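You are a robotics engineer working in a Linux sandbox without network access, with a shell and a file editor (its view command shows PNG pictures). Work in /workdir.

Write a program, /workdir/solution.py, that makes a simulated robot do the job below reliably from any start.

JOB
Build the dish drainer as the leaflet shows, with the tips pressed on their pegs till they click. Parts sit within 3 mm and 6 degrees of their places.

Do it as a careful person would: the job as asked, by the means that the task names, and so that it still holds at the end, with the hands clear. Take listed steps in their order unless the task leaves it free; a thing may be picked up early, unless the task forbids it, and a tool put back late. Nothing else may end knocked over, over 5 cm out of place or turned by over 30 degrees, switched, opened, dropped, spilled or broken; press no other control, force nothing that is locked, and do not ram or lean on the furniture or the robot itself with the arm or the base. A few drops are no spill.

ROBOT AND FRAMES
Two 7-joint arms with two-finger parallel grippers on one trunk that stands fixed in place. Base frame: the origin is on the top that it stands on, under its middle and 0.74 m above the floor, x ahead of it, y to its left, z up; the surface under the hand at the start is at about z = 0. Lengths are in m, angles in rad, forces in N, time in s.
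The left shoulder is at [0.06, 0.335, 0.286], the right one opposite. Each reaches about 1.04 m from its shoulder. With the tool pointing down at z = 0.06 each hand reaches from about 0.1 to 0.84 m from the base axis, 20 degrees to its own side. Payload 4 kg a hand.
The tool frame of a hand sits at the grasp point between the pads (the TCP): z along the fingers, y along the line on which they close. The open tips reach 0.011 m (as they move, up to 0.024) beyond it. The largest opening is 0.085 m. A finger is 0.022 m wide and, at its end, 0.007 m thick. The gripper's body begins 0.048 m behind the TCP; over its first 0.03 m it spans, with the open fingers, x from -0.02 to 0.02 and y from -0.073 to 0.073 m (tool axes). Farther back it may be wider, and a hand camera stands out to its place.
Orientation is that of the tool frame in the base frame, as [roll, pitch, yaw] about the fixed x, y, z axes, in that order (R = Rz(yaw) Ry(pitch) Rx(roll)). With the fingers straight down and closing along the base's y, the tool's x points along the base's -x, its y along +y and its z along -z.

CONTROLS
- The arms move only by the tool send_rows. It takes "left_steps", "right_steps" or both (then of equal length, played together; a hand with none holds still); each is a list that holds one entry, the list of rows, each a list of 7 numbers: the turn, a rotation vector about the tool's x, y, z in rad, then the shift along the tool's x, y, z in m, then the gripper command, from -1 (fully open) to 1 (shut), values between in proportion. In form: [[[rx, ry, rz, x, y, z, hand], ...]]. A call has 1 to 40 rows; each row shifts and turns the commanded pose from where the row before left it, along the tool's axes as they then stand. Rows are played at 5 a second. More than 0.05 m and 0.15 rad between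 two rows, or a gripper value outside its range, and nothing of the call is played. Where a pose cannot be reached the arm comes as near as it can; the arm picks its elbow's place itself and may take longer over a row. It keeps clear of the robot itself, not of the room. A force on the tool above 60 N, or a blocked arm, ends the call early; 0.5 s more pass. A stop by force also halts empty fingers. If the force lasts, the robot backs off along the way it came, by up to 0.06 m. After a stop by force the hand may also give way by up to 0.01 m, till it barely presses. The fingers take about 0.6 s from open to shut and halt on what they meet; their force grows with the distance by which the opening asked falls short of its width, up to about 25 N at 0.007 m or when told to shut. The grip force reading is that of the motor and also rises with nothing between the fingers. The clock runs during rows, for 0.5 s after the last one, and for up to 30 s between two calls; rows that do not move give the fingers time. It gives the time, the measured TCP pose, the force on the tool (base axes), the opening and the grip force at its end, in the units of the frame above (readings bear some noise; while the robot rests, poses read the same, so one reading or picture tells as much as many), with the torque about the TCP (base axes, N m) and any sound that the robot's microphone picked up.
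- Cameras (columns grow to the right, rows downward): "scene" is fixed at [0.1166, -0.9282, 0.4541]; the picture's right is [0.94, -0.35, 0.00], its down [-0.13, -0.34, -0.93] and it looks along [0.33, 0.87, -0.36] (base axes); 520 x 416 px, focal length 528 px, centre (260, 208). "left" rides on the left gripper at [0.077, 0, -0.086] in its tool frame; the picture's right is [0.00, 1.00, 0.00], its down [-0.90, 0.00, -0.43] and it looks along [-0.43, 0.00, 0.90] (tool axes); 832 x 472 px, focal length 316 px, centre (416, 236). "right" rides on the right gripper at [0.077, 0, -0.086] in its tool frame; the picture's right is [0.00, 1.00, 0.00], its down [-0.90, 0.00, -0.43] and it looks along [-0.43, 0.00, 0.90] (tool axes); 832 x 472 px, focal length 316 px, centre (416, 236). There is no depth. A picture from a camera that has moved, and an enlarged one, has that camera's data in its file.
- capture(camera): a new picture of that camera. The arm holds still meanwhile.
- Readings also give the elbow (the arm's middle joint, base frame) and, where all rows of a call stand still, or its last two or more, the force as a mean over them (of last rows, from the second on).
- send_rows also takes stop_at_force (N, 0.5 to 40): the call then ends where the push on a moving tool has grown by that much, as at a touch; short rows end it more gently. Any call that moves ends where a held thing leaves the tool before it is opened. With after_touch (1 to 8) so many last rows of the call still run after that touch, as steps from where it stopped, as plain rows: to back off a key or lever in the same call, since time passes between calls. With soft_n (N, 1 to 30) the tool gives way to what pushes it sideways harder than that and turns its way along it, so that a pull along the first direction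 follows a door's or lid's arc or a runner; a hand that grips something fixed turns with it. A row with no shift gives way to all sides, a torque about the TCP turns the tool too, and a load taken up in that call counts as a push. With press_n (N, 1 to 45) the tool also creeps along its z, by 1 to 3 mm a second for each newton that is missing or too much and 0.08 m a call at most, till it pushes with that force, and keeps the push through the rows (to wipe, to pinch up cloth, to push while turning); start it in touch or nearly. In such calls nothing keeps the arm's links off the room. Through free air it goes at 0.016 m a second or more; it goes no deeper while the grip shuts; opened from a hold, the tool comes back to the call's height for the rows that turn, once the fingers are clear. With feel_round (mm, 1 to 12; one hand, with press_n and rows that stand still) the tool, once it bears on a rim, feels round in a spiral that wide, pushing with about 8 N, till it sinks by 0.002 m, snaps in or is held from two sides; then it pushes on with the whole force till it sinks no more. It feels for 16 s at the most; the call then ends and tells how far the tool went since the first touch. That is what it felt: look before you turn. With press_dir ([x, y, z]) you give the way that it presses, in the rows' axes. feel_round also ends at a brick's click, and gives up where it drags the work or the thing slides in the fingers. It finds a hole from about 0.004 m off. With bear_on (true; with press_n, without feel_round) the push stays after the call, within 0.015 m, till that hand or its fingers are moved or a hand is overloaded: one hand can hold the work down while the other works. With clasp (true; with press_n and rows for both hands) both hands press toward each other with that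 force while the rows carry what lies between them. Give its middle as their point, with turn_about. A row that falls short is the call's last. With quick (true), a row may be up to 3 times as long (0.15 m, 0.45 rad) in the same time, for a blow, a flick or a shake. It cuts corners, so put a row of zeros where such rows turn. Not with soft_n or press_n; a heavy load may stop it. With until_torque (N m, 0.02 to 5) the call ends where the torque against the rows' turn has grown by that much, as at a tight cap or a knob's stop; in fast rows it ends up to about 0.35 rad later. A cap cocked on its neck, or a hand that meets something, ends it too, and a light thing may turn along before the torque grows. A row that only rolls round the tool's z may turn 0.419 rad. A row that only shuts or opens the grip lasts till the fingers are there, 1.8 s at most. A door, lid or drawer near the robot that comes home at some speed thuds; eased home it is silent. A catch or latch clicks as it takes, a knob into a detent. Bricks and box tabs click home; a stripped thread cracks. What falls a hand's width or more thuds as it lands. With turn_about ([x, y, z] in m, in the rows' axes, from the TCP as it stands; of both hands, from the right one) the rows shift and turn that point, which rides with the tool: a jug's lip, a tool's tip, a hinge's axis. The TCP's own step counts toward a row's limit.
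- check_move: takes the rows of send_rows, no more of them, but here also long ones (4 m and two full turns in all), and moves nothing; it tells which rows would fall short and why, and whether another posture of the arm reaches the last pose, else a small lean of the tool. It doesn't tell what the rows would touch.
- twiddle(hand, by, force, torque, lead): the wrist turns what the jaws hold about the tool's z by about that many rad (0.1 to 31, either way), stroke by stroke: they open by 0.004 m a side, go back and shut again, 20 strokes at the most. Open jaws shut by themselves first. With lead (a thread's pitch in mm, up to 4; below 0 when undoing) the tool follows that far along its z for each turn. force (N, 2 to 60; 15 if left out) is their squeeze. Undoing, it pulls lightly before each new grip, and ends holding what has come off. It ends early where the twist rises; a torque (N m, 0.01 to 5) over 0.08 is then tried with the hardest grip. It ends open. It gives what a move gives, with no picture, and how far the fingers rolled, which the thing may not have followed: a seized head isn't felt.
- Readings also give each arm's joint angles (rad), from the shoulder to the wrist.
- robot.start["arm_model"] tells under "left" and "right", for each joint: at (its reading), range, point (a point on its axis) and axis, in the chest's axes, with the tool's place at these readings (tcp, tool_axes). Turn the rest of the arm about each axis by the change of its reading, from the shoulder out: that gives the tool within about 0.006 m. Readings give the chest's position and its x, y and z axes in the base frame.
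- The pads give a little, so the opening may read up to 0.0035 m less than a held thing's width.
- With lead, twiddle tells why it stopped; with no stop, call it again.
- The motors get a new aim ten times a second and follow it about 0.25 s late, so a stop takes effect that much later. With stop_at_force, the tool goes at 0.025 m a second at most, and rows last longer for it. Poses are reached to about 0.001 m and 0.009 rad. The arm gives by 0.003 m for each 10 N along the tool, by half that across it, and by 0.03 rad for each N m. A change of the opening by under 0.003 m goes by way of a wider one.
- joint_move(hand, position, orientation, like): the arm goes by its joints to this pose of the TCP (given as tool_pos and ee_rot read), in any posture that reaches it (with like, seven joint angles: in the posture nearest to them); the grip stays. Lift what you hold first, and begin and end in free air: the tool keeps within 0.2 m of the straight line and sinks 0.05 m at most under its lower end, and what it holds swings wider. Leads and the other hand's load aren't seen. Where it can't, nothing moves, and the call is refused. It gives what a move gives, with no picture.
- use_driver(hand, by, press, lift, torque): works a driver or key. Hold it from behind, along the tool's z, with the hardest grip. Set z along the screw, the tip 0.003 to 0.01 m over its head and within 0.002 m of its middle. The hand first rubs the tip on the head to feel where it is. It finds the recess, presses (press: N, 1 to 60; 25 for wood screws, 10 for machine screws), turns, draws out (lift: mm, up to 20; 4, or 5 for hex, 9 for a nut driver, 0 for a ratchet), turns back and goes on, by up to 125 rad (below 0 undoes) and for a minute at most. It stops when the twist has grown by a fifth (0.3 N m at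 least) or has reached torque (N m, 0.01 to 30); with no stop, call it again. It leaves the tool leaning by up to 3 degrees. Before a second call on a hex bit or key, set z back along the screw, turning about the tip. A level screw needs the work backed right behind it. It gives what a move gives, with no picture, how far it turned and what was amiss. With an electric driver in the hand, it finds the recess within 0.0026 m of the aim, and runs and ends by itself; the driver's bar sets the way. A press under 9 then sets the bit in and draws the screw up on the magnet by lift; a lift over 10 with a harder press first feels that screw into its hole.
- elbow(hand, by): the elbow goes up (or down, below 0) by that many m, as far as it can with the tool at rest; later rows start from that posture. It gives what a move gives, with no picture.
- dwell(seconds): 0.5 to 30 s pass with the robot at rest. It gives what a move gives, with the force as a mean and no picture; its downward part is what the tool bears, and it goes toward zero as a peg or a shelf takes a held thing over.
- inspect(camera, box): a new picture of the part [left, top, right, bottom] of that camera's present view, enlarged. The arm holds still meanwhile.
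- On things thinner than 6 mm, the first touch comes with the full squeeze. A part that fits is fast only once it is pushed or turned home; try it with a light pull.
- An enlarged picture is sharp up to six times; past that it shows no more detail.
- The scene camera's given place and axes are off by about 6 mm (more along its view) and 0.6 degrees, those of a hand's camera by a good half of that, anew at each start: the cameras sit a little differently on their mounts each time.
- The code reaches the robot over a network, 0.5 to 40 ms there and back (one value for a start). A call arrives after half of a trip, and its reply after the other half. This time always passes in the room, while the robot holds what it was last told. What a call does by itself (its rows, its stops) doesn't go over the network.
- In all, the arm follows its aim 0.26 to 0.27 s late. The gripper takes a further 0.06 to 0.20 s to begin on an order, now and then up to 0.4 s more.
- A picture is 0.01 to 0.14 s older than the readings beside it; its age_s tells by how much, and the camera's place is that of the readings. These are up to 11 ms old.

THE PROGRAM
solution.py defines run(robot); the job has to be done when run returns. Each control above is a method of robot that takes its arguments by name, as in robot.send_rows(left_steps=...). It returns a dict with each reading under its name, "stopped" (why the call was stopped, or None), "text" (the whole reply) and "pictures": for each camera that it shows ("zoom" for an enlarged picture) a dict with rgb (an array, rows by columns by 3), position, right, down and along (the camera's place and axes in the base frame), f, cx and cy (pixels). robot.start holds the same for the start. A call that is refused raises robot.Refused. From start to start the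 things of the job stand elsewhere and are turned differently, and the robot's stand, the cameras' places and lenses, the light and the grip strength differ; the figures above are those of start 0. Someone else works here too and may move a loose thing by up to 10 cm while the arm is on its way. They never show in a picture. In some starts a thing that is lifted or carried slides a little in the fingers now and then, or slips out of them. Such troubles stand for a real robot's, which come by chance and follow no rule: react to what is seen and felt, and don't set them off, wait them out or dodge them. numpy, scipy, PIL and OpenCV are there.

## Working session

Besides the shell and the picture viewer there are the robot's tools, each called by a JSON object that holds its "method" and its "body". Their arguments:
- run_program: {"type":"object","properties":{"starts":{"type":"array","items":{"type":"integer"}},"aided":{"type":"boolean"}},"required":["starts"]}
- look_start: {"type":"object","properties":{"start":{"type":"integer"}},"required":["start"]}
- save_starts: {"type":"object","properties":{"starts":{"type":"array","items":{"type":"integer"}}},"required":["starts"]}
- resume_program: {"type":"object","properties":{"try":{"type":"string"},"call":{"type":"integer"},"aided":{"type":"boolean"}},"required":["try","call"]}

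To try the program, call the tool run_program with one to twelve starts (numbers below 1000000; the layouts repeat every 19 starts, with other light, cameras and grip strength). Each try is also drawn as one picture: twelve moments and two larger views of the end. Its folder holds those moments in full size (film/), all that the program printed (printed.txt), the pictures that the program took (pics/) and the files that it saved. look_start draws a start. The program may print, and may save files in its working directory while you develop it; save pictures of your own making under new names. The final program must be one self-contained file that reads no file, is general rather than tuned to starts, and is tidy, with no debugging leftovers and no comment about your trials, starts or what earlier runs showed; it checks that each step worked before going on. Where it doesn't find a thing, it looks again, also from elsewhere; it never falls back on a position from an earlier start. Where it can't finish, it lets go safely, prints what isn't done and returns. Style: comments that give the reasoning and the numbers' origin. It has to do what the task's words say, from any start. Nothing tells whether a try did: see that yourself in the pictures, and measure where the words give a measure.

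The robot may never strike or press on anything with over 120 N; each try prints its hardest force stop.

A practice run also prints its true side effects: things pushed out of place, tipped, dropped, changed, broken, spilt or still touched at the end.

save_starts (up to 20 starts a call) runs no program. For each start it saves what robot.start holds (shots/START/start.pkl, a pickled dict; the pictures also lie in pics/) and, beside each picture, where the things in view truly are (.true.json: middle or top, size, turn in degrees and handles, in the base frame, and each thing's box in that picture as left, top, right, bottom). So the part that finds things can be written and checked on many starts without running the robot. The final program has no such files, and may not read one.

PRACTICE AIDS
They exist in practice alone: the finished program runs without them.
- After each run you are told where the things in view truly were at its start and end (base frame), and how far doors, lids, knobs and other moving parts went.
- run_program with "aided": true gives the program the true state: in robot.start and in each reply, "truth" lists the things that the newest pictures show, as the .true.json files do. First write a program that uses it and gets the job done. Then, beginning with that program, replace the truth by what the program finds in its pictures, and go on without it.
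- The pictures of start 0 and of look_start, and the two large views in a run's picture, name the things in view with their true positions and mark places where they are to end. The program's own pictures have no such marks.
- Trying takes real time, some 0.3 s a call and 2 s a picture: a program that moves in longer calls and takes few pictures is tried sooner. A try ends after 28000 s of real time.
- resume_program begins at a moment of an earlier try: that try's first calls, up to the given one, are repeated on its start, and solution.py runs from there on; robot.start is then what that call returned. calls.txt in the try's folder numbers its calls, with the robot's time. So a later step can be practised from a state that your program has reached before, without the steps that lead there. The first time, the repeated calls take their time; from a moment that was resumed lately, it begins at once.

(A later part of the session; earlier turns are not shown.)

```bash
cd /workdir; cat dev/src/d_motion.py; cat dev/src/e_plan.py
```

```text
# ---------------------------------------------------------------------------------------------
# Moving
# ---------------------------------------------------------------------------------------------

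UPPER_ARM, FOREARM, WRIST_TO_TCP = 0.421, 0.314, 0.310  # from the robot's arm model
FULL_OPENING = 0.085
ROWS_A_CALL = 40
STILL = [0.0] * 6


def tool_pose(position, yaw, tilt=(0.0, 0.0)):
    """The tool pointing down, turned by `yaw`, then tilted by a level rotation vector."""
    return shift(*position) @ turn(*tilt) @ turn(z=yaw) @ HAND_DOWN


def yaw_and_tilt(pose):
    axis = np.cross(-UP, pose[:3, 2])
    sine = np.linalg.norm(axis)
    tilt = axis[:2] * np.arctan2(sine, -pose[2, 2]) / max(sine, 1e-9)
    return heading(turn(*-tilt) @ pose @ HAND_DOWN), tilt


def raised(pose, by):
    return shift(z=by) @ pose


def straight(start, goal, stride, angle_stride=0.1):
    """Poses along the straight way from start to goal, without the start."""
    step = step_of(inverse(start) @ goal)
    count = int(np.ceil(max(np.linalg.norm(step[:3]) / stride,
                            np.linalg.norm(step[3:]) / angle_stride, 1e-6)))
    return [start @ pose_of(step * (k + 1) / count) for k in range(count)]


class Arm:
    """One arm with its gripper and camera. `state` is shared and holds the newest readings."""

    def __init__(self, robot, state, side):
        self.robot, self.state, self.side = robot, state, side
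        self.sign = 1 if side == "left" else -1
        chest = np.array(robot.start["chest position"])
        self.shoulder = chest + robot.start["arm_model"][side]["point"][1]
        self.grip_order = -1.0
        self.heard = ""
        self.lens = Lens()
        self.mount = None
        self.full_view = robot.start["pictures"][side]

    # Readings

    def read(self, name):
        return np.array(self.state[f"{self.side}_{name}"])

    @property
    def pose(self):
        pose = shift(*self.read("tool_pos"))
        pose[:3, :3] = Rotation.from_euler("xyz", self.read("ee_rot")).as_matrix()
        return pose

    @property
    def opening(self):
        return float(self.read("opening"))

    # Posture. With the elbow up the wrist lies in the upright plane through the shoulder, and the
    # last joint reads pi - winding: how far the hand is turned from facing its own shoulder.

    def polar(self, pose):
        """Distance and bearing of the wrist from the shoulder's axis, and the winding."""
        wrist = apply(pose, [0, 0, -WRIST_TO_TCP]) - self.shoulder
        bearing = np.arctan2(wrist[1], wrist[0])
        winding = self.sign * (yaw_and_tilt(pose)[0] - bearing) % (2 * np.pi)
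        return np.hypot(*wrist[:2]), bearing, winding

    def posture(self, pose):
        """Joint angles of the elbow-up posture for a pose, or None if it is out of reach."""
        radius, bearing, winding = self.polar(pose)
        height = apply(pose, [0, 0, -WRIST_TO_TCP])[2] - self.shoulder[2]
        span = np.hypot(radius, height)
        # The elbow's end stop leaves 0.243 m between shoulder and wrist; straight, it is 0.735 m.
        if not 0.255 < span < 0.72 or radius < 0.15:
            return None
        elbow = np.arccos((span ** 2 - UPPER_ARM ** 2 - FOREARM ** 2) / (2 * UPPER_ARM * FOREARM))
        shoulder = (np.pi / 2 - np.arctan2(height, radius)
                    - np.arctan2(FOREARM * np.sin(elbow), UPPER_ARM + FOREARM * np.cos(elbow)))
        forearm = np.r_[np.sin(shoulder + elbow) * np.array([np.cos(bearing), np.sin(bearing)]),
                        np.cos(shoulder + elbow)]
        wrist = np.arccos(np.clip(forearm @ pose[:3, 2], -1, 1))
        return [-self.sign * bearing, shoulder, 0.0, elbow, 0.0, wrist, np.pi - winding]

    def can_take(self, pose):
        """Whether the pose leaves the wrist's joints (ends at 2.04 and 3.05 rad) some room."""
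        joints = self.posture(pose)
        return joints is not None and joints[5] < 1.9 and abs(joints[6]) < 2.6

    def swing(self, start, goal):
        """Poses from start to goal that go round the shoulder and keep off the wrist's stop."""
        ends = [np.r_[self.polar(pose), pose[2, 3], yaw_and_tilt(pose)[1]] for pose in (start, goal)]
        if distance(start, self.pose) < 0.3:  # near its stop only the joint tells the winding
            wound = np.pi - self.read("joint angles")[6]
            if abs(wrap(ends[0][2])) < 0.7:
                ends[0][2] = wound + wrap(ends[0][2] - wound)

        def between(share):
            radius, bearing, winding, height, *tilt = ends[0] + (ends[1] - ends[0]) * share
            pose = tool_pose([0, 0, height], bearing + self.sign * winding, tilt)
            wrist = self.shoulder[:2] + radius * np.array([np.cos(bearing), np.sin(bearing)])
            pose[:2, 3] = wrist + WRIST_TO_TCP * pose[:2, 2]
            return pose

        coarse = [between(share) for share in np.linspace(0, 1, 9)]
        steps = np.array([step_of(inverse(a) @ b) for a, b in zip(coarse, coarse[1:])])
        rows = 8 * max(np.linalg.norm(steps[:, :3], axis=1).max() / 0.045,
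                       np.linalg.norm(steps[:, 3:], axis=1).max() / 0.135)
        # Easing in and out spares the grip; the middle rows are then 1.25 times the mean.
        shares = np.linspace(0, 1, int(rows * 1.25) + 2)[1:]
        return [between(0.5 * s + 0.5 * s * s * (3 - 2 * s)) for s in shares]

    # Rows

    def rows(self, poses):
        rows, last = [], self.pose
        for pose in poses:
            step = step_of(inverse(last) @ pose)
            rows.append([float(v) for v in (*step[3:], *step[:3], self.grip_order)])
            last = pose
        return rows

    def send(self, rows, **options):
        """Plays rows; gives why they were stopped, or None."""
        for first in range(0, len(rows), ROWS_A_CALL):
            steps = {f"{self.side}_steps": [rows[first:first + ROWS_A_CALL]]}
            reply = self.robot.send_rows(**steps, **options)
            self.state.update(reply)
            self.heard += str(reply.get("heard") or "")
            if reply.get("heard"): note('    heard', reply["heard"])  # LOG
            if reply["stopped"] and "as was asked" not in reply["stopped"]: note('    STOPPED', reply["stopped"][:200])  # LOG
            if reply["stopped"]:
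                return reply["stopped"]
        return None

    def follow(self, poses, **options):
        return self.send(self.rows(poses) + [STILL + [self.grip_order]], **options)

    def settle(self, goal, point=(0, 0, 0), within=0.5 * MM, tries=3):
        """Corrects till `point` (tool frame) is where the goal has it. The arm's aim moves in
        steps of about 1 mm and half a degree, so the turn is put right first, then the point."""
        for attempt in range(tries):
            pose = self.pose
            if attempt == 0 and np.linalg.norm(step_of(inverse(pose) @ goal)[3:]) > 0.4 * DEG:
                self.follow(straight(pose, goal, 0.01, 0.05))
                continue
            miss = apply(goal, point) - apply(pose, point)
            if np.abs(miss * [1, 1, 0.5]).max() < within:
                break
            self.follow(straight(pose, shift(*miss) @ pose, 0.01))

    def feel(self, by, force, stride=3 * MM):
        """Shifts the tool till it meets `force` newtons; tells whether it did. The arm stops a
        row late, so a short `stride` makes the touch gentle."""
        goal = shift(*by) @ self.pose
        return self.send(self.rows(straight(self.pose, goal, stride)), stop_at_force=force)

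    def press(self, force, shifts=((0, 0),) * 6, **options):
        """Bears down with `force` newtons while the tool goes through level shifts."""
        pose = self.pose
        rows = self.rows([shift(x, y) @ pose for x, y in shifts])
        return self.send(rows, press_n=force, press_dir=(-pose[2, :3]).tolist(), **options)

    def twist(self, torque):
        """Turns about the vertical by up to 3 degrees, till it meets this torque."""
        pose = self.pose
        poses = [shift(*pose[:3, 3]) @ turn(z=k * 0.25 * DEG) @ shift(*-pose[:3, 3]) @ pose
                 for k in range(1, 13)]
        self.send(self.rows(poses), until_torque=torque)

    def set_opening(self, width):
        self.grip_order = float(np.clip(1 - 2 * width / FULL_OPENING, -1, 1))
        self.send([STILL + [self.grip_order]] * 2)

    def unfold(self, goal):
        """Goes by the joints to the elbow-up posture of a pose, from whatever posture."""
        angles = Rotation.from_matrix(goal[:3, :3]).as_euler("xyz")
        self.state.update(self.robot.joint_move(
            hand=self.side, position=goal[:3, 3].tolist(), orientation=angles.tolist(),
            like=[float(angle) for angle in self.posture(goal)]))

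    # Pictures

    def look(self, points=None):
        """A new view; with points (base frame), enlarged to show just these."""
        picture = None
        if points is not None:
            local = apply(inverse(self.pose @ self.mount @ self.lens.offset), points)
            pixels = (local[:, :2] / np.maximum(local[:, 2:], 0.02) * self.full_view["f"]
                      + [self.full_view["cx"], self.full_view["cy"]])
            size = np.array(self.full_view["rgb"].shape[1::-1])
            low, high = pixels.min(0).clip(0, size), pixels.max(0).clip(0, size)
            half = np.maximum((high - low) / 2 + 8, size / 10)  # five times at the most
            if (half < 0.42 * size).all():
                middle = np.clip((low + high) / 2, half, size - half)
                box = [int(v) for v in (*(middle - half), *(middle + half))]
                picture = self.robot.inspect(camera=self.side, box=box)["pictures"]["zoom"]
        if picture is None:
            picture = self.robot.capture(camera=self.side)["pictures"][self.side]
        if self.mount is None:
            self.mount = inverse(self.pose) @ stated_camera(picture)
        return View(picture, self.lens, stated_camera(picture) @ inverse(self.mount), self.opening)


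# ---------------------------------------------------------------------------------------------
# Choosing a grip and a way
# ---------------------------------------------------------------------------------------------

ENTRY_ROOM, EXIT_ROOM = 12 * MM, 7 * MM  # by how much the fingers are wider than the part
WALL_X = 0.77  # the table ends at a wall 0.78 to 0.79 m ahead
ROOMY = 0.03  # more room than this is not worth anything


def clearance(shape, pose, cloud):
    """The least distance of a shape from table, wall and a cloud of points, up to ROOMY."""
    corners = apply(pose, np.vstack([solid.points for solid in shape]))
    low, high = corners.min(0), corners.max(0)
    near = apply(inverse(pose), cloud[((cloud > low - ROOMY) & (cloud < high + ROOMY)).all(1)])
    least = min(ROOMY, low[2], WALL_X - high[0])
    for solid in shape:
        points = near[np.abs(near - solid.centre).max(1) < solid.radius + max(least, 0)]
        if len(points) and solid.look != "hole":
            least = min(least, (points @ solid.planes[:, :3].T + solid.planes[:, 3]).max(1).min())
    return least


def hand_clearance(pose, opening, cloud):
    """The hand's body is known less well than its fingers, so it keeps 8 mm more."""
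    return min(clearance(finger_shape(round(opening / MM)), pose, cloud),
               clearance(HAND_SHAPE, pose, cloud) - 8 * MM)


def cloud_of(things):
    return np.vstack([thing.surface() for thing in things])


def grip_sites(kind):
    """Where a part can be pinched, in its own frame: (point in mm, the axis along which the
    fingers close, width in mm, how far in mm the fingertips go past the point, cost)."""
    x, y, _ = np.eye(3)
    if kind == "rail":
        return [((along, 0, 14), y, 22, 9, abs(along) / 40) for along in range(-72, 73, 18)]
    if kind.endswith("hoop"):
        return [((0, 0, HOOP_HEIGHT[kind]), y, 12, 12, 0)]
    if kind == "peg":
        return [((0, 0, 85), y, 12, 14, 0)]
    if kind == "tip":
        return [((0, 0, 12), y, 21, 7, 0)]
    if kind == "cup":
        return [((0, s * 23.5, 68), y, 3, 12, 0) for s in (-1, 1)]
    return [((0, 0, 80), y, 4, 12, 0)]


def likenesses(kind):
    """The turns after which a part looks and fits the same."""
    count = 24 if kind in ROUND_KINDS else 2
    return [turn(z=2 * np.pi * k / count) for k in range(count)]


class Grip:
    """One way to take a part and bring it to a goal."""

    def __init__(self, arm, thing, width, pick, place, pad, cost):
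        self.arm, self.thing, self.width, self.cost = arm, thing, width, cost
        self.pick, self.place = pick, place  # poses of the tool
        self.pad = pad  # the point between the pads, along the tool's z
        self.held = inverse(pick) @ thing.pose  # the part's pose in the tool frame


def pose_cost(arm, pose):
    """Best is an upright hand on its own side, well inside its reach and far from the wrist's
    stop. None is for a pose that won't do."""
    slant = np.pi - lean(pose)
    if slant > 62 * DEG or abs(pose[2, 1]) > 0.26 or not arm.can_take(pose):
        return None
    radius, _, winding = arm.polar(pose)
    return (slant / (25 * DEG) + (max(0.32 - radius, radius - 0.6, 0) / 0.06) ** 2
            + (max(-arm.sign * pose[1, 3] - 0.05, 0) / 0.09) ** 2
            + 0.3 * abs(winding - np.pi / 2) / np.pi + max(abs(winding - np.pi) - 2.1, 0))


def best_pose(arm, ends, tool, width, extra, cloud, limit):
    """Of the likenesses `ends` of a part's pose, the one at which the hand (`tool`, in the part's
    frame) fits best, opened by `extra` and coming from above. Gives (cost, the tool's pose)."""
    costs = [(pose_cost(arm, end @ tool), end) for end in ends]
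    best = (limit, None)
    for cost, end in sorted((c for c in costs if c[0] is not None), key=lambda c: c[0]):
        if cost >= best[0]:
            break
        room = hand_clearance(end @ tool, width, cloud)
        for height in (0, 0.015, 0.04, 0.08):
            if room > MM:
                room = min(room, hand_clearance(raised(end @ tool, height), width + extra, cloud))
        cost += max(4.9 * MM - room, 0) / (2 * MM)
        if room > MM and cost < best[0]:
            best = (cost, end @ tool)
    return best


def choose_grip(arms, thing, goal, cloud, limit=30):
    """The cheapest grip with which an arm gets at both the part and its goal, or None."""
    starts, goals = [[end @ like for like in likenesses(thing.kind)] for end in (thing.pose, goal)]
    own = Thing(thing.kind, np.eye(4)).surface()
    options = []
    for point, closing, width, bite, cost in grip_sites(thing.kind):
        site = shift(*np.array(point) * MM) @ turn(z=-np.arctan2(closing[0], closing[1]))
        for angle, less in itertools.product(range(-60, 61, 15), (0, 3)):
            pad = finger_reach(width * MM) - (bite - less) * MM
            tool = site @ turn(y=angle * DEG) @ HAND_DOWN @ shift(z=-pad)
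            options.append((abs(angle) / 25, cost + less / 3, tool, width * MM, pad))
    best = None
    for slant_cost, cost, tool, width, pad in sorted(options, key=lambda o: o[0] + o[1]):
        if cost + slant_cost >= limit:
            break
        if hand_clearance(raised(tool, 1), width + EXIT_ROOM, own + UP) < MM:
            continue
        for arm in arms:
            pick_cost, pick = best_pose(arm, starts, tool, width, ENTRY_ROOM, cloud,
                                        limit - cost - slant_cost)
            if pick is None:
                continue
            place_cost, place = best_pose(arm, goals, tool, width, EXIT_ROOM, cloud,
                                          limit - cost - pick_cost)
            if place is not None:
                limit = cost + pick_cost + place_cost
                best = Grip(arm, thing, width, pick, place, pad, limit)
    return best


def route(arm, goal, cloud, load=()):
    """Poses that lead up, round the shoulder and down to the goal, as low as leaves 2 cm of room.
    `load` is the shape of what is held, in the tool frame."""
    start = arm.pose
    for height in np.arange(min(max(start[2, 3], goal[2, 3]), 0.2), 0.52, 0.025):
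        top, over = [raised(end, max(height - end[2, 3], 0)) for end in (start, goal)]
        way = arm.swing(top, over)
        if all(arm.posture(pose) is not None and hand_clearance(pose, arm.opening, cloud) > 0.015
               and (not load or clearance(load, pose, cloud) > 0.02) for pose in way[::-1]):
            return straight(start, top, 0.03) + [top] + way + [over] + straight(over, goal, 0.03)
    raise Trouble("there is no free way for the hand")
```

```bash
cd /workdir; cat dev/src/f_job.py
```

```text
# ---------------------------------------------------------------------------------------------
# The job
# ---------------------------------------------------------------------------------------------

HOLE_DEPTH = 22
TIP_BORE = 14.4


class Seat:
    """A place in the drainer. `depth` is how far its part sinks from the first touch till home."""

    def __init__(self, name, kind, depth_mm, offset, on=()):
        self.name, self.kind, self.depth = name, kind, depth_mm * MM
        self.offset = offset
        self.on = on  # the seats whose parts carry this one; the tray if there are none
        self.part = None

    def bases(self, tray):
        return [seat.part for seat in self.on] or [tray]

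    def pose(self, tray):
        if len(self.on) < 2:
            return self.bases(tray)[0].pose @ self.offset
        holes = [nearest_like("rail", rail.pose, tray.pose) @ self.offset for rail in self.bases(tray)]
        a, b = holes[0][:3, 3], holes[1][:3, 3]
        return shift(*(a + b) / 2) @ turn(z=np.arctan2(b[1] - a[1], b[0] - a[0]))


def leaflet_seats():
    def at(x=0.0, y=0.0, z=0.0, yaw=0.0):
        return shift(x * MM, y * MM, z * MM) @ turn(z=yaw * DEG)

    rails = [Seat(f"rail {k + 1}", "rail", 29 - FLOOR, at(RAIL_X, s * RAIL_Y, FLOOR))
             for k, s in enumerate((1, -1))]
    hoops = [Seat(f"hoop {k + 3}", "low hoop" if k > 0 else "tall hoop", HOLE_DEPTH,
                  at(k * HOOP_PITCH, 0, 22 - HOLE_DEPTH), rails) for k in (1, 0, -1, -2, 2)]
    pegs = [Seat(f"peg {k + 1}", "peg", 30 - FLOOR, at(SOCKET_X, s * SOCKET_Y, FLOOR))
            for k, s in enumerate((1, 0, -1))]
    tips = [Seat(f"tip {k + 1}", "tip", TIP_BORE, at(z=100 - TIP_BORE), [peg])
            for k, peg in enumerate(pegs)]
    cup = Seat("cup", "cup", 20 - FLOOR, at(CUP_X, 0, FLOOR, 90))
    dividers = [Seat(f"divider {k + 1}", "divider", 76.5, at(s * SLOT_Y, 0, 3, 90), [cup])
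                for k, s in enumerate((1, -1))]
    return rails + hoops + pegs + tips + [cup] + dividers


def nearest_like(kind, goal, pose):
    """Of the poses that are as good as `goal` for such a part, the one nearest to `pose`."""
    angle = heading(inverse(goal) @ pose)
    return goal @ turn(z=angle if kind in ROUND_KINDS else np.round(angle / np.pi) * np.pi)


def box_round(pose, half_x, half_y, heights):
    return apply(pose, block(half_x, half_y, heights) * MM)


def camera_down(x, y, height, yaw):
    """The tool's pose with its camera at this place, looking straight down."""
    pose = tool_pose([0, 0, 0], yaw) @ turn(y=np.arctan2(0.43, 0.90))
    return shift(*(np.array([x, y, height]) - apply(pose, [0.077, 0, -0.086]))) @ pose


TABLE = (np.array([0.03, -0.75]), np.array([WALL_X, 0.55]))
# Large things are looked for first: the small ones are then not mixed up with bits of them.
STOCK = {"leaflet": 1, "hoop holder": 1, "peg holder": 1, "tall hoop": 3, "low hoop": 2,
         "divider": 2, "peg": 3, "rail": 2, "cup": 1, "tip": 3}
HOLDER_OF = {"tall hoop": "hoop holder", "low hoop": "hoop holder", "divider": "peg holder",
             "peg": "peg holder"}
# Camera places (x, y, winding in degrees), 0.47 m up, that together show the whole table, and a
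# second set for what the first leaves hidden.
SURVEYS = [{"left": [(0.38, 0.30, 270), (0.38, 0.36, 90), (0.38, 0.08, 90)],
            "right": [(0.38, -0.50, 270), (0.38, -0.38, 90), (0.38, -0.12, 90)]},
           {"left": [(0.52, 0.35, 180), (0.30, 0.15, 120), (0.50, 0.10, 90)],
            "right": [(0.55, -0.45, 180), (0.30, -0.55, 120), (0.28, -0.15, 120), (0.52, -0.20, 90)]}]
ATTEMPTS = 6


class Job:
    def __init__(self, robot):
        self.state = dict(robot.start)
        self.arms = [Arm(robot, self.state, side) for side in ("left", "right")]
        self.seats = leaflet_seats()
        self.tray = None
        self.tray_for = {}
        self.body = Thing("robot", np.eye(4), ROBOT_SHAPE)
        self.loose = []
        self.working = None
        self.grip = None  # while a part is held

    def drainer(self):
        return [thing for thing in [self.tray] + [seat.part for seat in self.seats] if thing]

    def things(self, but=None):
        return [thing for thing in self.drainer() + self.loose + [self.body] if thing is not but]

    def shift_drainer(self, change):
        for thing in self.drainer():
            thing.pose = change @ thing.pose

    # Getting about

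    def go(self, arm, goal):
        grip = self.grip if self.grip and self.grip.arm is arm else None
        load = [Solid(apply(grip.held, solid.points) / MM, solid.look)
                for solid in grip.thing.shape] if grip else ()
        self.move(arm, route(arm, goal, cloud_of(self.things(grip and grip.thing)), load))

    def move(self, arm, poses):
        stopped = arm.follow(poses)
        self.check_hold()
        if stopped:
            raise Trouble(f"the {arm.side} arm was stopped on its way: {stopped}")

    def check_hold(self):
        grip = self.grip
        if grip and grip.arm.opening < max(grip.width - 4 * MM, grip.width / 3):
            grip.thing.pose = grip.arm.pose @ grip.held
            note('  DROPPED !!', pp(grip.thing.pose), grip.arm.opening, self.state['clock'])  # LOG
            self.grip = None
            raise Lost(grip.thing, "it is not in the fingers")

    def rest_pose(self, arm):
        return camera_down(0.36, arm.sign * 0.42, 0.47, arm.sign * np.pi / 2)

    def take_over(self, arm):
        """Clears the other arm away. The arms disagree by a millimetre or two about where the
        tray is, so the drainer is shifted to where this one found it."""
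        if self.working not in (None, arm):
            self.go(self.working, self.rest_pose(self.working))
            if len(self.tray_for) == 2:
                self.shift_drainer(self.tray_for[arm] @ inverse(self.tray_for[self.working]))
        self.working = arm

    def unfold(self):
        for arm in self.arms:
            arm.follow(straight(arm.pose, raised(arm.pose, max(0.40 - arm.pose[2, 3], 0)), 0.04))
        for arm in sorted(self.arms, key=lambda arm: -abs(arm.pose[1, 3])):
            arm.unfold(self.rest_pose(arm))

    # Finding the things

    def survey(self, spots):
        views = []
        for arm in self.arms:
            self.take_over(arm)
            arm.set_opening(FULL_OPENING)
            for x, y, winding in spots[arm.side]:
                self.go(arm, camera_down(x, y, 0.47, arm.sign * winding * DEG))
                views.append(arm.look())
        return views

    def find_tray(self, views):
        found = clearest(candidates("tray and rim", 1, views, [self.body], TABLE), 1, 0.28)
        if found and self.tray:
            self.shift_drainer(found[0].pose @ inverse(self.tray.pose))
        elif found:
            self.tray = Thing("tray", found[0].pose)
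        return bool(found)

    def calibrate(self, arm):
        """Looks at the tray from four sides and two heights, since errors of the camera's mount
        turn with the hand and errors of its aim grow with the distance."""
        self.take_over(arm)
        views = []
        for winding, height, x, half in ((60, 0.25, 0, 175), (140, 0.11, 90, 80),
                                         (220, 0.25, 0, 175), (300, 0.11, 90, 80)):
            middle = self.tray.pose @ shift(x * MM)
            bearing = arm.polar(middle)[1]
            self.go(arm, tool_pose(middle[:3, 3] + height * UP, bearing + arm.sign * winding * DEG))
            views.append(arm.look(box_round(middle, half, 80, (20,))))
        share = calibrate(arm.lens, self.tray, views, self.things())
        note('calibrated', arm.side, share, pp(self.tray.pose), step_of(arm.lens.offset) * 1000, arm.lens.scale * 100)  # LOG
        self.tray_for[arm] = self.tray.pose
        return share > 0.6

    def missing(self):
        kinds = [thing.kind for thing in self.things()]
        return {kind: count - kinds.count(kind) for kind, count in STOCK.items()
                if count > kinds.count(kind)}

    def take_stock(self, views, area=TABLE):
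        """Checks the loose things that the views show, and searches for all that are missing."""
        for thing in list(self.loose):
            if open_views(thing, views):
                trial = Thing(thing.kind, thing.pose)
                value = refit(trial, views, self.things(thing), 4)
                if value > (0.2 if thing.kind == "leaflet" else LIKELY):
                    thing.pose = trial.pose
                else:
                    note('  gone', thing.kind, pp(thing.pose), value)  # LOG
                    self.loose.remove(thing)
        for kind, count in self.missing().items():
            found = []
            for place, floor, rest in self.hiding_places(kind, area):
                found += candidates(kind, count, views, self.things(), place, floor, rest)
                if len(clearest(found, count, SURE)) == count:
                    break
            self.loose += clearest(found, count, 0.2 if kind == "leaflet" else LIKELY)
            note('  found', kind, *['(%d %d %d | %d %d %d) %.2f' % (*pp(t.pose), t.value) for t in clearest(found, count + 1, 0)])  # LOG

    def hiding_places(self, kind, area):
        """Where and how a thing may rest, the likeliest first: (area, floor, resting pose)."""
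        for holder in self.loose:
            if holder.kind == HOLDER_OF.get(kind):
                yield area_round(holder.corners(), 0), HOLDER_FLOOR * MM, 0
        if kind not in HOLDER_OF:
            yield area, 0.0, 0
        if any(seat.kind == kind for seat in self.seats):
            for rest in range(len(resting_poses(kind))):
                if rest or kind == "peg":
                    yield area, 0.0, rest
                yield area_round(self.tray.corners(), 0), FLOOR * MM, rest

    def get_bearings(self):
        self.unfold()
        views = []
        for spots in SURVEYS:
            views += self.survey(spots)
            if self.find_tray(views):
                break
        else:
            raise Trouble("the tray was not found")
        self.loose = clearest(candidates("leaflet", 1, views, self.things(), TABLE), 1, 0.2)
        for arm in self.arms[::-1]:
            if not (self.calibrate(arm) or self.calibrate(arm)):
                raise Trouble(f"the {arm.side} camera's pictures of the tray don't agree")
        self.take_stock(views)
        if self.missing():
            self.take_stock(views + self.survey(SURVEYS[1]))

    def look_around(self, place):
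        """Looks for missing things: first round a place, then over the whole table."""
        arm = self.working
        arm.set_opening(FULL_OPENING)
        views = []
        for x, y in ((0.0, -0.05), (0.07, 0.07), (-0.07, 0.07)):
            x, y = np.clip(place[0] + x, 0.27, 0.55), place[1] + arm.sign * y
            self.go(arm, camera_down(x, y, 0.40, arm.sign * np.pi / 2))
            views.append(arm.look())
        self.take_stock(views, area_round(place[None], 0.22))
        for spots in SURVEYS:
            if self.missing():
                views += self.survey(spots)
                self.take_stock(views)

    # Taking a part

    def take(self, grip):
        """Brings the fingers round a part and shuts them. Someone may move the part meanwhile,
        so it is looked at from above and once more between the fingers."""
        arm, thing = grip.arm, grip.thing
        self.take_over(arm)
        arm.set_opening(grip.width + ENTRY_ROOM)
        self.go(arm, raised(grip.pick, 0.07))
        believed = thing.pose  # LOG
        view = arm.look(thing.corners())
        value = refit(thing, [view], self.things(), 6)
        note('  pre-pick', (pp(thing.pose) - pp(believed)), value, view.number)  # LOG
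        if value < LIKELY:
            raise Lost(thing, "it is not where it was")
        goal = thing.pose @ inverse(grip.held)
        if hand_clearance(goal, arm.opening, cloud_of(self.things(thing))) < 0:
            raise Trouble("the hand has no room there")
        self.move(arm, straight(arm.pose, raised(goal, 0.032), 0.02))
        arm.settle(raised(goal, 0.032), within=0.8 * MM)
        arm.feel(goal[:3, 3] - arm.pose[:3, 3], 6)
        if distance(arm.pose, goal) > 4 * MM:
            note('  blocked', (arm.pose - goal)[:3, 3] * 1000)  # LOG
            raise Lost(thing, "the fingers met something on their way down")
        view = arm.look(thing.corners())
        pose, share, length = fit(thing, [view], self.things(), spread_of(1.5, 1.5, 0.5, 1, 1, 1))
        note('  between', (pp(pose) - pp(thing.pose)), share, length, clarity(Thing(thing.kind, pose), [view], self.things(thing)), view.number)  # LOG
        if share < 0.4:
            raise Lost(thing, "it is not between the fingers")
        arm.set_opening(0)
        note('  closed', arm.opening * 1000, arm.read('grip_force'), arm.read('force'), (arm.pose - goal)[:3, 3] * 1000)  # LOG
        # The pads square the part up and centre it; along them it stays where it was.
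        grip.held = shift(*(inverse(arm.pose) @ goal)[:3, 3] * [1, 0, 1]) @ grip.held
        self.grip = grip
        self.check_hold()

    # Putting it in

    def measure_held(self, view, search):
        """Finds the part in the fingers. Between flat pads it can slide and pitch, and a hoop
        can also roll on its round sleeve; `search` is for when it may have done so."""
        grip = self.grip
        thing = grip.thing
        thing.pose = view.tool @ grip.held
        pads = view.tool @ shift(z=grip.pad)
        up = pads[:3, :3].T @ thing.pose[:3, 2]
        pads = pads @ turn(y=np.arctan2(up[0], up[2]))  # y across the pads, z up the part
        rolls = (0, -5, 5, -10, 10) if thing.kind.endswith("hoop") else (0,)
        starts = [np.eye(4)] + [shift(z=-4 * MM) @ turn(roll * DEG, pitch * DEG)
                                for roll in rolls for pitch in (0, -8, 8) if search]
        spread = spread_of(2, 0.7, 2, 3 if len(rolls) > 1 else 0.7, 3.5, 0.7) * (1 if search else 0.6)
        pose, share, length = best_fit(thing, [view], self.things(), spread, pads, starts)
        change = step_of(inverse(pads) @ pose @ inverse(thing.pose) @ pads)
        note('  held', change * [1e3, 1e3, 1e3, 57.3, 57.3, 57.3], share, length, view.number, '!!' if np.abs(change / spread_of(2, 2, 2, 2.5, 2.5, 2.5)).max() > 1 else '')  # LOG
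        thing.pose = pose
        grip.held = inverse(view.tool) @ pose
        return share

    def check_drainer(self, view):
        """Follows the drainer if it was pushed a little; tells whether it is there."""
        whole = Thing("drainer", self.tray.pose, [
            Solid(apply(inverse(self.tray.pose) @ thing.pose, solid.points) / MM, solid.look)
            for thing in self.drainer() for solid in thing.shape if solid.stuff != "steel"])
        others = [thing for thing in self.things() if thing not in self.drainer()]
        pose, share, length = fit(whole, [view], others, spread_of(3, 3, yaw=1), 5 * MM)
        note('  drainer', (pp(pose) - pp(whole.pose))[[0, 1, 5]], share, length)  # LOG
        if share > 0.4:
            self.shift_drainer(pose @ inverse(whole.pose))
        return share > 0.4 or length < 0.15

    def goal_for(self, seat):
        """The tool's pose with the held part at home."""
        grip = self.grip
        return nearest_like(seat.kind, seat.pose(self.tray), grip.thing.pose) @ inverse(grip.held)

    def aim(self, seat):
        """Measures the part in the fingers and its seat in one enlarged picture, so that the
        errors of arm and camera cancel, and puts the part 4 mm over the seat's mouth."""
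        grip = self.grip
        arm, thing = grip.arm, grip.thing
        for attempt in range(3):
            before = self.goal_for(seat)
            thing.pose = arm.pose @ grip.held
            home = seat.pose(self.tray)
            view = arm.look(np.vstack([thing.corners(), Thing(thing.kind, home).corners(),
                                       box_round(home, 45, 45, (20,))]))
            if self.measure_held(view, False) < 0.7:
                self.measure_held(view, True)
            for base in seat.bases(self.tray):
                pose, share, length = fit(base, [view], self.things(), spread_of(1.5, 1.5, yaw=0.4),
                                          2.5 * MM, shift(*home[:3, 3]))
                note('  base', base.kind, (pp(pose) - pp(base.pose))[[0, 1, 5]], share, length)  # LOG
                if share > 0.6:
                    base.pose = pose
            goal = self.goal_for(seat)
            arm.settle(raised(goal, seat.depth + 0.004), grip.held[:3, 3])
            self.check_hold()
            if distance(goal, before) < 2 * MM:
                break
        return goal

    def sink(self, goal, height, force, stride):
        """Lowers the part to `height` over its home or till it meets something. Gives how far
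        over its home it then is."""
        grip = self.grip
        foot = grip.held[:3, 3]

        def gap():
            return apply(grip.arm.pose, foot)[2] - apply(goal, foot)[2]

        if gap() > height:
            grip.arm.feel([0, 0, height - gap()], force, stride)
            self.check_hold()
        note('  sink', round(height * 1000), '->', (apply(grip.arm.pose, foot) - apply(goal, foot)) * 1000, grip.arm.read('force'))  # LOG
        return gap()

    def enter(self, seat, goal):
        """Tells whether the part went 5 mm into its seat."""
        inside = seat.depth - 5 * MM
        if self.sink(goal, inside, 3, 1.2 * MM) < inside + 1.5 * MM:
            return True
        self.grip.arm.press(3, [(0, 0)] * 2, feel_round=3)
        note('  felt round !!', ' | '.join(l for l in self.state['text'].split('\n') if not l.startswith(('left', 'right', 'chest', 'clock')))[:200])  # LOG
        return self.sink(goal, inside, 3, 1.2 * MM) < inside + 2.5 * MM

    def push_home(self, seat, goal):
        """Tells whether the part came down to its place, or a tip clicked."""
        arm = self.grip.arm
        if seat.kind == "tip":
            self.sink(goal, 0, 4, 1.5 * MM)
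            for force in (10, 14, 18):
                if "snap" not in arm.heard:
                    self.sink(goal, -8 * MM, force, 2 * MM)
            return "snap" in arm.heard
        # The arm drifts sideways under load, so the last bit is taken slowly and lightly.
        for _ in range(3):
            if self.sink(goal, 3 * MM, 5, 2.5 * MM) < 4.5 * MM \
                    and self.sink(goal, -2 * MM, 2.5, 1 * MM) < 2.5 * MM:
                break
            note('  stuck !!')  # LOG
            arm.press(4, soft_n=1.5)
        else:
            return False
        if seat.kind.endswith("hoop"):
            # The holes' play lets a hoop lean by 4 degrees. A slight twist lays its legs along
            # the holes' walls, and it then stays upright.
            arm.twist(0.12)
        return True

    def place(self, seat):
        grip = self.grip
        arm = grip.arm
        self.go(arm, raised(grip.place, seat.depth + 0.04))
        for attempt in range(4):
            view = arm.look()
            self.measure_held(view, True)
            if not self.check_drainer(view):
                note('  DRAINER? !!')  # LOG
            self.move(arm, straight(arm.pose, raised(self.goal_for(seat), seat.depth + 0.008), 0.012, 0.05))
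            goal = self.aim(seat)
            note('  room', hand_clearance(goal, grip.width + EXIT_ROOM, cloud_of(self.things(grip.thing))) * 1000)  # LOG
            arm.heard = ""
            if self.enter(seat, goal) and self.push_home(seat, goal):
                return
            note('  again !!')  # LOG
            self.move(arm, straight(arm.pose, raised(arm.pose, goal[2, 3] + seat.depth + 0.03 - arm.pose[2, 3]), 0.005))
        raise Trouble("it does not go in")

    def let_go(self):
        grip, self.grip = self.grip, None
        grip.thing.pose = grip.arm.pose @ grip.held
        grip.arm.set_opening(grip.width + EXIT_ROOM)
        self.move(grip.arm, straight(grip.arm.pose, raised(grip.arm.pose, 0.07), 0.015))

    def misfit(self, seat, thing, views):
        """Finds a part in its seat and gives how far its middle is from its place."""
        home = nearest_like(seat.kind, seat.pose(self.tray), thing.pose)
        spin = 0 if thing.kind in ROUND_KINDS else 2
        rolls = (0, -3, 3) if thing.kind.endswith("hoop") else (0,)
        others = self.things(thing)
        pose, share, length = best_fit(Thing(thing.kind, home), views, others, spread_of(1, 1, 0.7, 2, 1, spin),
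                                       home @ shift(z=seat.depth / 2), [turn(x=r * DEG) for r in rolls])
        value = clarity(Thing(thing.kind, pose), views, others)
        miss = np.linalg.norm(Thing(thing.kind, pose).middle() - Thing(thing.kind, home).middle())
        note('  placed', pp(inverse(home) @ pose), 'miss', miss * 1000, share, value, views[0].number, '!!' if miss > 2 * MM else '')  # LOG
        if value < 0.25 or share < 0.5:
            raise Lost(thing, "it is not in its seat")
        thing.pose = pose if len(rolls) > 1 or miss > 2 * MM else shift(*(pose - home)[:2, 3]) @ home
        return miss

    def grip_for(self, seat, things):
        best = None
        for thing in things:
            best = choose_grip(self.arms, thing, seat.pose(self.tray), cloud_of(self.things(thing)),
                               best.cost if best else 30) or best
        if best is None:
            raise Trouble("there is none that a hand can get at")
        note(seat.name, best.arm.side, 'cost', best.cost, pp(best.pick), pp(best.place), self.state['clock'])  # LOG
        return best

    def correct(self, seat, thing):
        """Takes hold of a part that stands badly in its seat and pushes it home again."""
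        grip = self.grip_for(seat, [thing])
        self.take(grip)
        goal = self.goal_for(seat)
        grip.arm.settle(raised(goal, max(grip.arm.pose[2, 3] - goal[2, 3], 2 * MM)), (0, 0, grip.pad))
        self.push_home(seat, goal)
        self.let_go()

    def install(self, seat):
        grip = self.grip_for(seat, [thing for thing in self.loose if thing.kind == seat.kind])
        arm, thing = grip.arm, grip.thing
        self.take(grip)
        self.move(arm, straight(arm.pose, raised(arm.pose, 0.035), 0.007))
        self.place(seat)
        self.let_go()
        for attempt in range(3):
            if self.misfit(seat, thing, [self.working.look(thing.corners())]) < 2 * MM or attempt == 2:
                break
            self.correct(seat, thing)
        self.loose.remove(thing)
        seat.part = thing

    def put_back(self):
        """Sets a held part down where it came from."""
        grip = self.grip
        self.go(grip.arm, raised(grip.pick, 0.035))
        grip.arm.feel([0, 0, -0.038], 4, 2 * MM)
        self.let_go()

    def work_on(self, seat):
        for attempt in range(ATTEMPTS):
            try:
                return self.install(seat)
            except Trouble as trouble:
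                print(f"{seat.name}: {trouble}")
                checkpoint(self.working.robot, self, 'trouble')  # LOG
                if self.grip:
                    self.put_back()
                elif isinstance(trouble, Lost):
                    arm = self.working
                    arm.set_opening(max(arm.opening, 0.012))
                    arm.follow(straight(arm.pose, raised(arm.pose, 0.04), 0.015))
                    self.loose.remove(trouble.thing)
                    self.look_around(trouble.thing.middle())
                else:
                    return None


class Lost(Trouble):
    """A part is not where it was believed to be."""

    def __init__(self, thing, text):
        super().__init__(text)
        self.thing = thing


def run(robot):
    robot = Counting(robot)  # LOG
    job = Job(robot)
    try:
        job.get_bearings()
        for seat in job.seats:
            checkpoint(robot, job, seat.name)  # LOG
            if all(base.part for base in seat.on):
                job.work_on(seat)
        job.go(job.working, job.rest_pose(job.working))
    except Trouble as trouble:
        print(trouble)
    print("Not done:", [seat.name for seat in job.seats if not seat.part])
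```

```bash
cd /workdir; cat dev/hooks.py dev/build.sh dev/ck.sh dev/pl.sh dev/ut.py tmp/sets.py tmp/t12.py; ls runs | tail -20; ls runs/017_start110 | head -30
```

```text
# ---- practice only ----
import pickle, time
_t0 = time.time()
_look = Arm.look
_count = [0]
_tag = ['']
def _saving_look(self, points=None):
    v = _look(self, points)
    _count[0] += 1
    v.number = _count[0]
    pickle.dump(dict(side=self.side, jpg=cv2.imencode('.jpg', v.rgb.astype(np.uint8), [cv2.IMWRITE_JPEG_QUALITY, 98, cv2.IMWRITE_JPEG_SAMPLING_FACTOR, cv2.IMWRITE_JPEG_SAMPLING_FACTOR_444])[1], stated=v.stated, f=v.stated_focal, centre=v.centre, tool=v.tool, opening=self.opening, offset=self.lens.offset, scale=self.lens.scale, tag=_tag[0]), open(f'v{_count[0]:03d}.pkl', 'wb'))
    return v
Arm.look = _saving_look
np.set_printoptions(suppress=True, precision=4, linewidth=200)
_print = print
def note(*a):
    with open('log.txt','a') as f: _print(*[np.round(x,2) if isinstance(x,(np.ndarray,float,np.floating)) else x for x in a], file=f)
def print(*a):
    note('PRINT', *a); _print(*[str(x)[:90] for x in a])
def pp(pose):
    return np.r_[pose[:3,3]*1000, Rotation.from_matrix(pose[:3,:3]).as_euler('xyz')/DEG]
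def from_truth(truth):
    names={'drainer rail':'rail','tall plate hoop':'tall hoop','low plate hoop':'low hoop','glass peg':'peg','peg tip':'tip','cutlery cup':'cup','cup divider':'divider'}
    out=[]
    for t in truth:
        k=names.get(t['name'])
        if k: out.append(Thing(k,shift(t['centre'][0],t['centre'][1],t['foot_top_z'][0])@turn(z=(t['yaw']+(90 if k=='cup' else 0))*DEG)))
    return out

_fit = fit
_fits = []
def fit(thing, views, others, spread, reach=4 * MM, frame=None):
    r = _fit(thing, views, others, spread, reach, frame)
    with open('fits.pkl', 'ab') as f:
        pickle.dump(dict(kind=thing.kind, start=thing.pose, views=[v.number for v in views], others=[(o.kind, o.pose) for o in others if o is not thing], spread=spread, reach=reach, frame=frame, result=r), f)
    return r

import base64, zlib, io
class Counting:
    def __init__(self, robot, n=0): self._r = robot; self.calls = n; self.start = robot.start; self.Refused = robot.Refused
    def __getattr__(self, name):
        f = getattr(self._r, name)
        def g(*a, **k):
            self.calls += 1
            return f(*a, **k)
        return g
class _P(pickle.Pickler):
    def persistent_id(self, o):
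        if isinstance(o, Counting): return ('robot',)
        if isinstance(o, list):
            for k, v in SHAPES.items():
                if o is v: return ('shape', k)
        if isinstance(o, type) and globals().get(o.__name__) is o and o.__name__ in ('Job','Arm','Lens','Thing','Seat','Solid','Grip','View'): return ('class', o.__name__)
        if isinstance(o, np.ndarray) and o.ndim == 3 and o.size > 100000: return ('image', o.shape)
def checkpoint(robot, obj, name=''):
    b = io.BytesIO(); _P(b).dump(obj)
    open(f'ck{robot.calls:04d}.bin', 'wb').write(zlib.compress(b.getvalue()))
    note('CHECKPOINT', robot.calls, name, 'real', int(time.time() - _t0))
def restore(robot, text):
    class U(pickle.Unpickler):
        def persistent_load(self, p):
            return robot if p[0] == 'robot' else SHAPES[p[1]] if p[0] == 'shape' else globals()[p[1]] if p[0] == 'class' else np.zeros(p[1], np.uint8)
    return U(io.BytesIO(zlib.decompress(base64.b64decode(text)))).load()
#!/bin/bash
cd /workdir/dev
if [ "$1" = final ]; then python - <<'P'
import glob
parts=[''.join(l for l in open(f) if not l.rstrip().endswith('# LOG')).strip('\n') for f in sorted(glob.glob('src/*.py'))]
open('../solution.py','w').write('\n\n\n'.join(parts)+'\n')
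P
else cat src/*.py hooks.py $1 > ../solution.py; fi
python -m py_compile ../solution.py
#!/bin/bash
# ck.sh RUN CALL : appends the checkpoint to solution.py
f=$(ls /workdir/runs/$1*/ck$(printf %04d $2).bin)
echo "CK_CALL=$2" >> /workdir/solution.py
echo "CK='$(base64 -w0 $f)'" >> /workdir/solution.py
#!/bin/bash
cat /workdir/runs/$1*/log.txt | tr -s ' ' | cut -c1-${2:-200}
import pickle,numpy as np,glob,cv2
from PIL import Image
def ld(run,n):
    return pickle.load(open(glob.glob(f'/workdir/runs/{run}*/{n}.pkl')[0],'rb'))
def sheet(ims,name,cols=2,scale=1):
    ims=[np.ascontiguousarray(i) for i in ims]
    h=max(i.shape[0] for i in ims); w=max(i.shape[1] for i in ims)
    ims=[np.pad(i,((0,h-i.shape[0]),(0,w-i.shape[1]),(0,0))) for i in ims]
    while len(ims)%cols: ims.append(np.zeros_like(ims[0]))
    im=np.vstack([np.hstack(ims[i:i+cols]) for i in range(0,len(ims),cols)])
    if scale!=1: im=cv2.resize(im,None,fx=scale,fy=scale,interpolation=cv2.INTER_AREA)
    Image.fromarray(im).save(f'/workdir/tmp/{name}.png')
def back(p,uv,z):
    d=p['along']+p['right']*(uv[0]-p['cx'])/p['f']+p['down']*(uv[1]-p['cy'])/p['f']
    return p['position']+d*(z-p['position'][2])/d[2]
def lib(*parts):
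    ns={}
    exec(''.join(open(f).read() for f in sorted(glob.glob('/workdir/dev/src/*.py')) if not parts or f.split('/')[-1][0] in parts),ns)
    return ns
def loadview(ns,path,cal=True):
    d=pickle.load(open(path,'rb')); v=ns['View'].__new__(ns['View'])
    v.rgb=cv2.imdecode(d['jpg'],1).astype(np.float32); v.size=np.array(v.rgb.shape[1::-1]); v.stated=d['stated']; v.stated_focal=d['f']; v.centre=d['centre']
    v.lens=ns['Lens']()
    if cal: v.lens.offset=d['offset']; v.lens.scale=d['scale']
    v.tool=d['tool']; v.fingers=ns['Thing']('fingers',v.tool,ns['finger_shape'](round(d['opening']*1000))); v.slopes={}; v.side=d['side']; v.tag=d['tag']; v.opening=d['opening']
    return v
def overlay(ns,v,things,others=(),fingers=False):
    im=v.rgb.astype(np.uint8).copy()
    for t in things:
        cover=ns['shadows'](v,[o for o in list(things)+list(others) if o is not t]+[v.fingers])
        for look,(P,n) in ns['outline'](v,t,cover,3).items():
            for q in v.project(P): im[int(round(q[1])),int(round(q[0]))]=(255,0,0)
    if fingers:
        for s in ns['shadows'](v,[v.fingers]): cv2.polylines(im,[s.pixels.clip(-5000,5000).astype(np.int32)],True,(0,255,0))
    return im
def rundir(run): return glob.glob(f'/workdir/runs/{run}*')[0]
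def fits(run):
    f=open(rundir(run)+'/fits.pkl','rb'); out=[]
    while True:
        try: out.append(pickle.load(f))
        except EOFError: return out
def view(ns,run,n): return loadview(ns,rundir(run)+f'/v{n:03d}.pkl')
def shown(ns,run,n,size=(700,420),F=None):
    v=view(ns,run,n); fs=[f for f in (F or fits(run)) if f['views']==[n]]
    T=ns['Thing']; im=overlay(ns,v,[T(f['kind'],f['result'][0]) for f in fs],[T(*o) for o in fs[0]['others'] if o[0]!='robot' and o[0] not in [f['kind'] for f in fs]] if fs else [])
    k=min(size[0]/im.shape[1],size[1]/im.shape[0])
    return cv2.resize(im,None,fx=k,fy=k,interpolation=cv2.INTER_AREA)
def full():
    ns={}; exec(''.join(open(f).read() for f in sorted(glob.glob('/workdir/dev/src/*.py')))+open('/workdir/dev/hooks.py').read(),ns); ns['fit']=ns['_fit']; ns['note']=lambda *a: print(*[np.round(x,2) if isinstance(x,(np.ndarray,float)) else x for x in a]); return ns
def loadck(ns,run,call):
    import base64
    return ns['restore'](None,base64.b64encode(open(rundir(run)+f'/ck{call:04d}.bin','rb').read()))
def crop(ns,r,n,kind,half=0.04,size=(480,400),F=None,which=0,draw=False,gamma=1):
    v=view(ns,r,n); F=[f for f in (F or fits(r)) if f['views']==[n] and f['kind']==kind]
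    T=ns['Thing']; t=T(kind,F[which]['start']); p=v.project(t.middle()); s=half/v.pixel_size(t.middle()); k=size[0]/2/s
    M=np.float32([[k,0,size[0]/2-p[0]*k],[0,k,size[1]/2-p[1]*k]])
    im=cv2.warpAffine((255*(v.rgb/255)**gamma).astype(np.uint8),M,size,flags=cv2.INTER_CUBIC)
    if draw:
        t=T(kind,F[which]['result'][0]) if draw==2 else t
        for look,(P,nn) in ns['outline'](v,t,ns['cover_of'](v,t,[T(*o) for o in F[which]['others'] if o[0]!='robot' and not (o[0]==kind and np.abs(o[1]-t.pose)[:3,3].max()<.015)]),1.5).items():
            for q in v.project(P)@M[:,:2].T+M[:,2]: cv2.circle(im,(int(q[0]),int(q[1])),1,(255,0,0),-1)
    return im
import sys,time,json,itertools; sys.path.insert(0,'/workdir/dev')
from ut import *
import ut
ns=full(); globals().update({k:v for k,v in ns.items() if k not in ('view','print')})
vw=lambda r,n: ut.view(ns,r,n)
def truth(s):
    T={}
    for f in glob.glob(f'/workdir/shots/{s%19}/pics/*.true.json'):
        for t in json.load(open(f))['things']: T[(t['name'],tuple(t['centre']))]=t
    return list(T.values())
def survey(run):
    d=rundir(run); vs=[vw(run,k) for k in range(1,7)]
    for f in sorted(glob.glob(d+'/v*.pkl'))[::-1]:
        p=pickle.load(open(f,'rb'))
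        for v in vs:
            if v.side==p['side'] and v.lens.scale==1: v.lens.offset=p['offset']; v.lens.scale=p['scale']
        if all(v.lens.scale!=1 for v in vs): break
    for k,v in enumerate(vs): v.number=k+1
    return vs
RUNS=['015_start%d'%s for s in (101,102,103)]+['017_start%d'%s for s in range(105,117) if s!=108]
from sets import *
import sys
def stock(run):
    s=int(run[-3:]); T=from_truth(truth(s)); vs=survey(run); t0=time.time()
    known=[Thing('robot',np.eye(4),ROBOT_SHAPE)]
    TABLE=(np.array([0.03,-.75]),np.array([.77,.55]))
    tray=find_upright('tray and rim',1,vs,known,TABLE,.28)[0]; known.append(Thing('tray',tray.pose))
    known.append(Thing('neighbour',tray.pose)); ty=tray.pose[1,3]
    area=(np.array([.03,ty-.6]),np.array([.77,ty+.52]))
    known+=find_upright('leaflet',1,vs,known,area,.2); parts=[]
    for h,slots in SLOTS.items():
        for f in find_upright('full '+h,1,vs,known,area):
            known.append(Thing(h,f.pose)); new=[Thing(k,f.pose@p) for k,p in slots]; known+=new; parts+=new
            print('    ',[round(refit(t,vs,known,3),2) for t in new])
    for k,c in (('rail',2),('cup',1),('tip',3)):
        new=find_upright(k,c,vs,known,area); known+=new; parts+=new
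    print(run,len(parts),'worst',[(p.kind,round(e*1000)) for p in parts for e in [min(np.linalg.norm((p.middle()-t.middle())[:2]) for t in T if t.kind==p.kind)] if e>.004],round(time.time()-t0))
for r in sys.argv[1:]: stock([x for x in RUNS if x.endswith(r)][0])
014_start34
014_start35
014_start36
015_start101
015_start102
015_start103
015_start104
016_start101
017_start105
017_start106
017_start107
017_start108
017_start109
017_start110
017_start111
017_start112
017_start113
017_start114
017_start115
017_start116
calls.txt
ck0036.bin
ck0058.bin
ck0068.bin
ck0112.bin
ck0133.bin
ck0165.bin
ck0197.bin
ck0246.bin
ck0269.bin
ck0291.bin
ck0312.bin
ck0333.bin
ck0359.bin
ck0380.bin
ck0399.bin
ck0421.bin
ck0443.bin
film
film.png
fits.pkl
log.txt
pics
printed.txt
solution.py
v001.pkl
v002.pkl
v003.pkl
v004.pkl
v005.pkl
```

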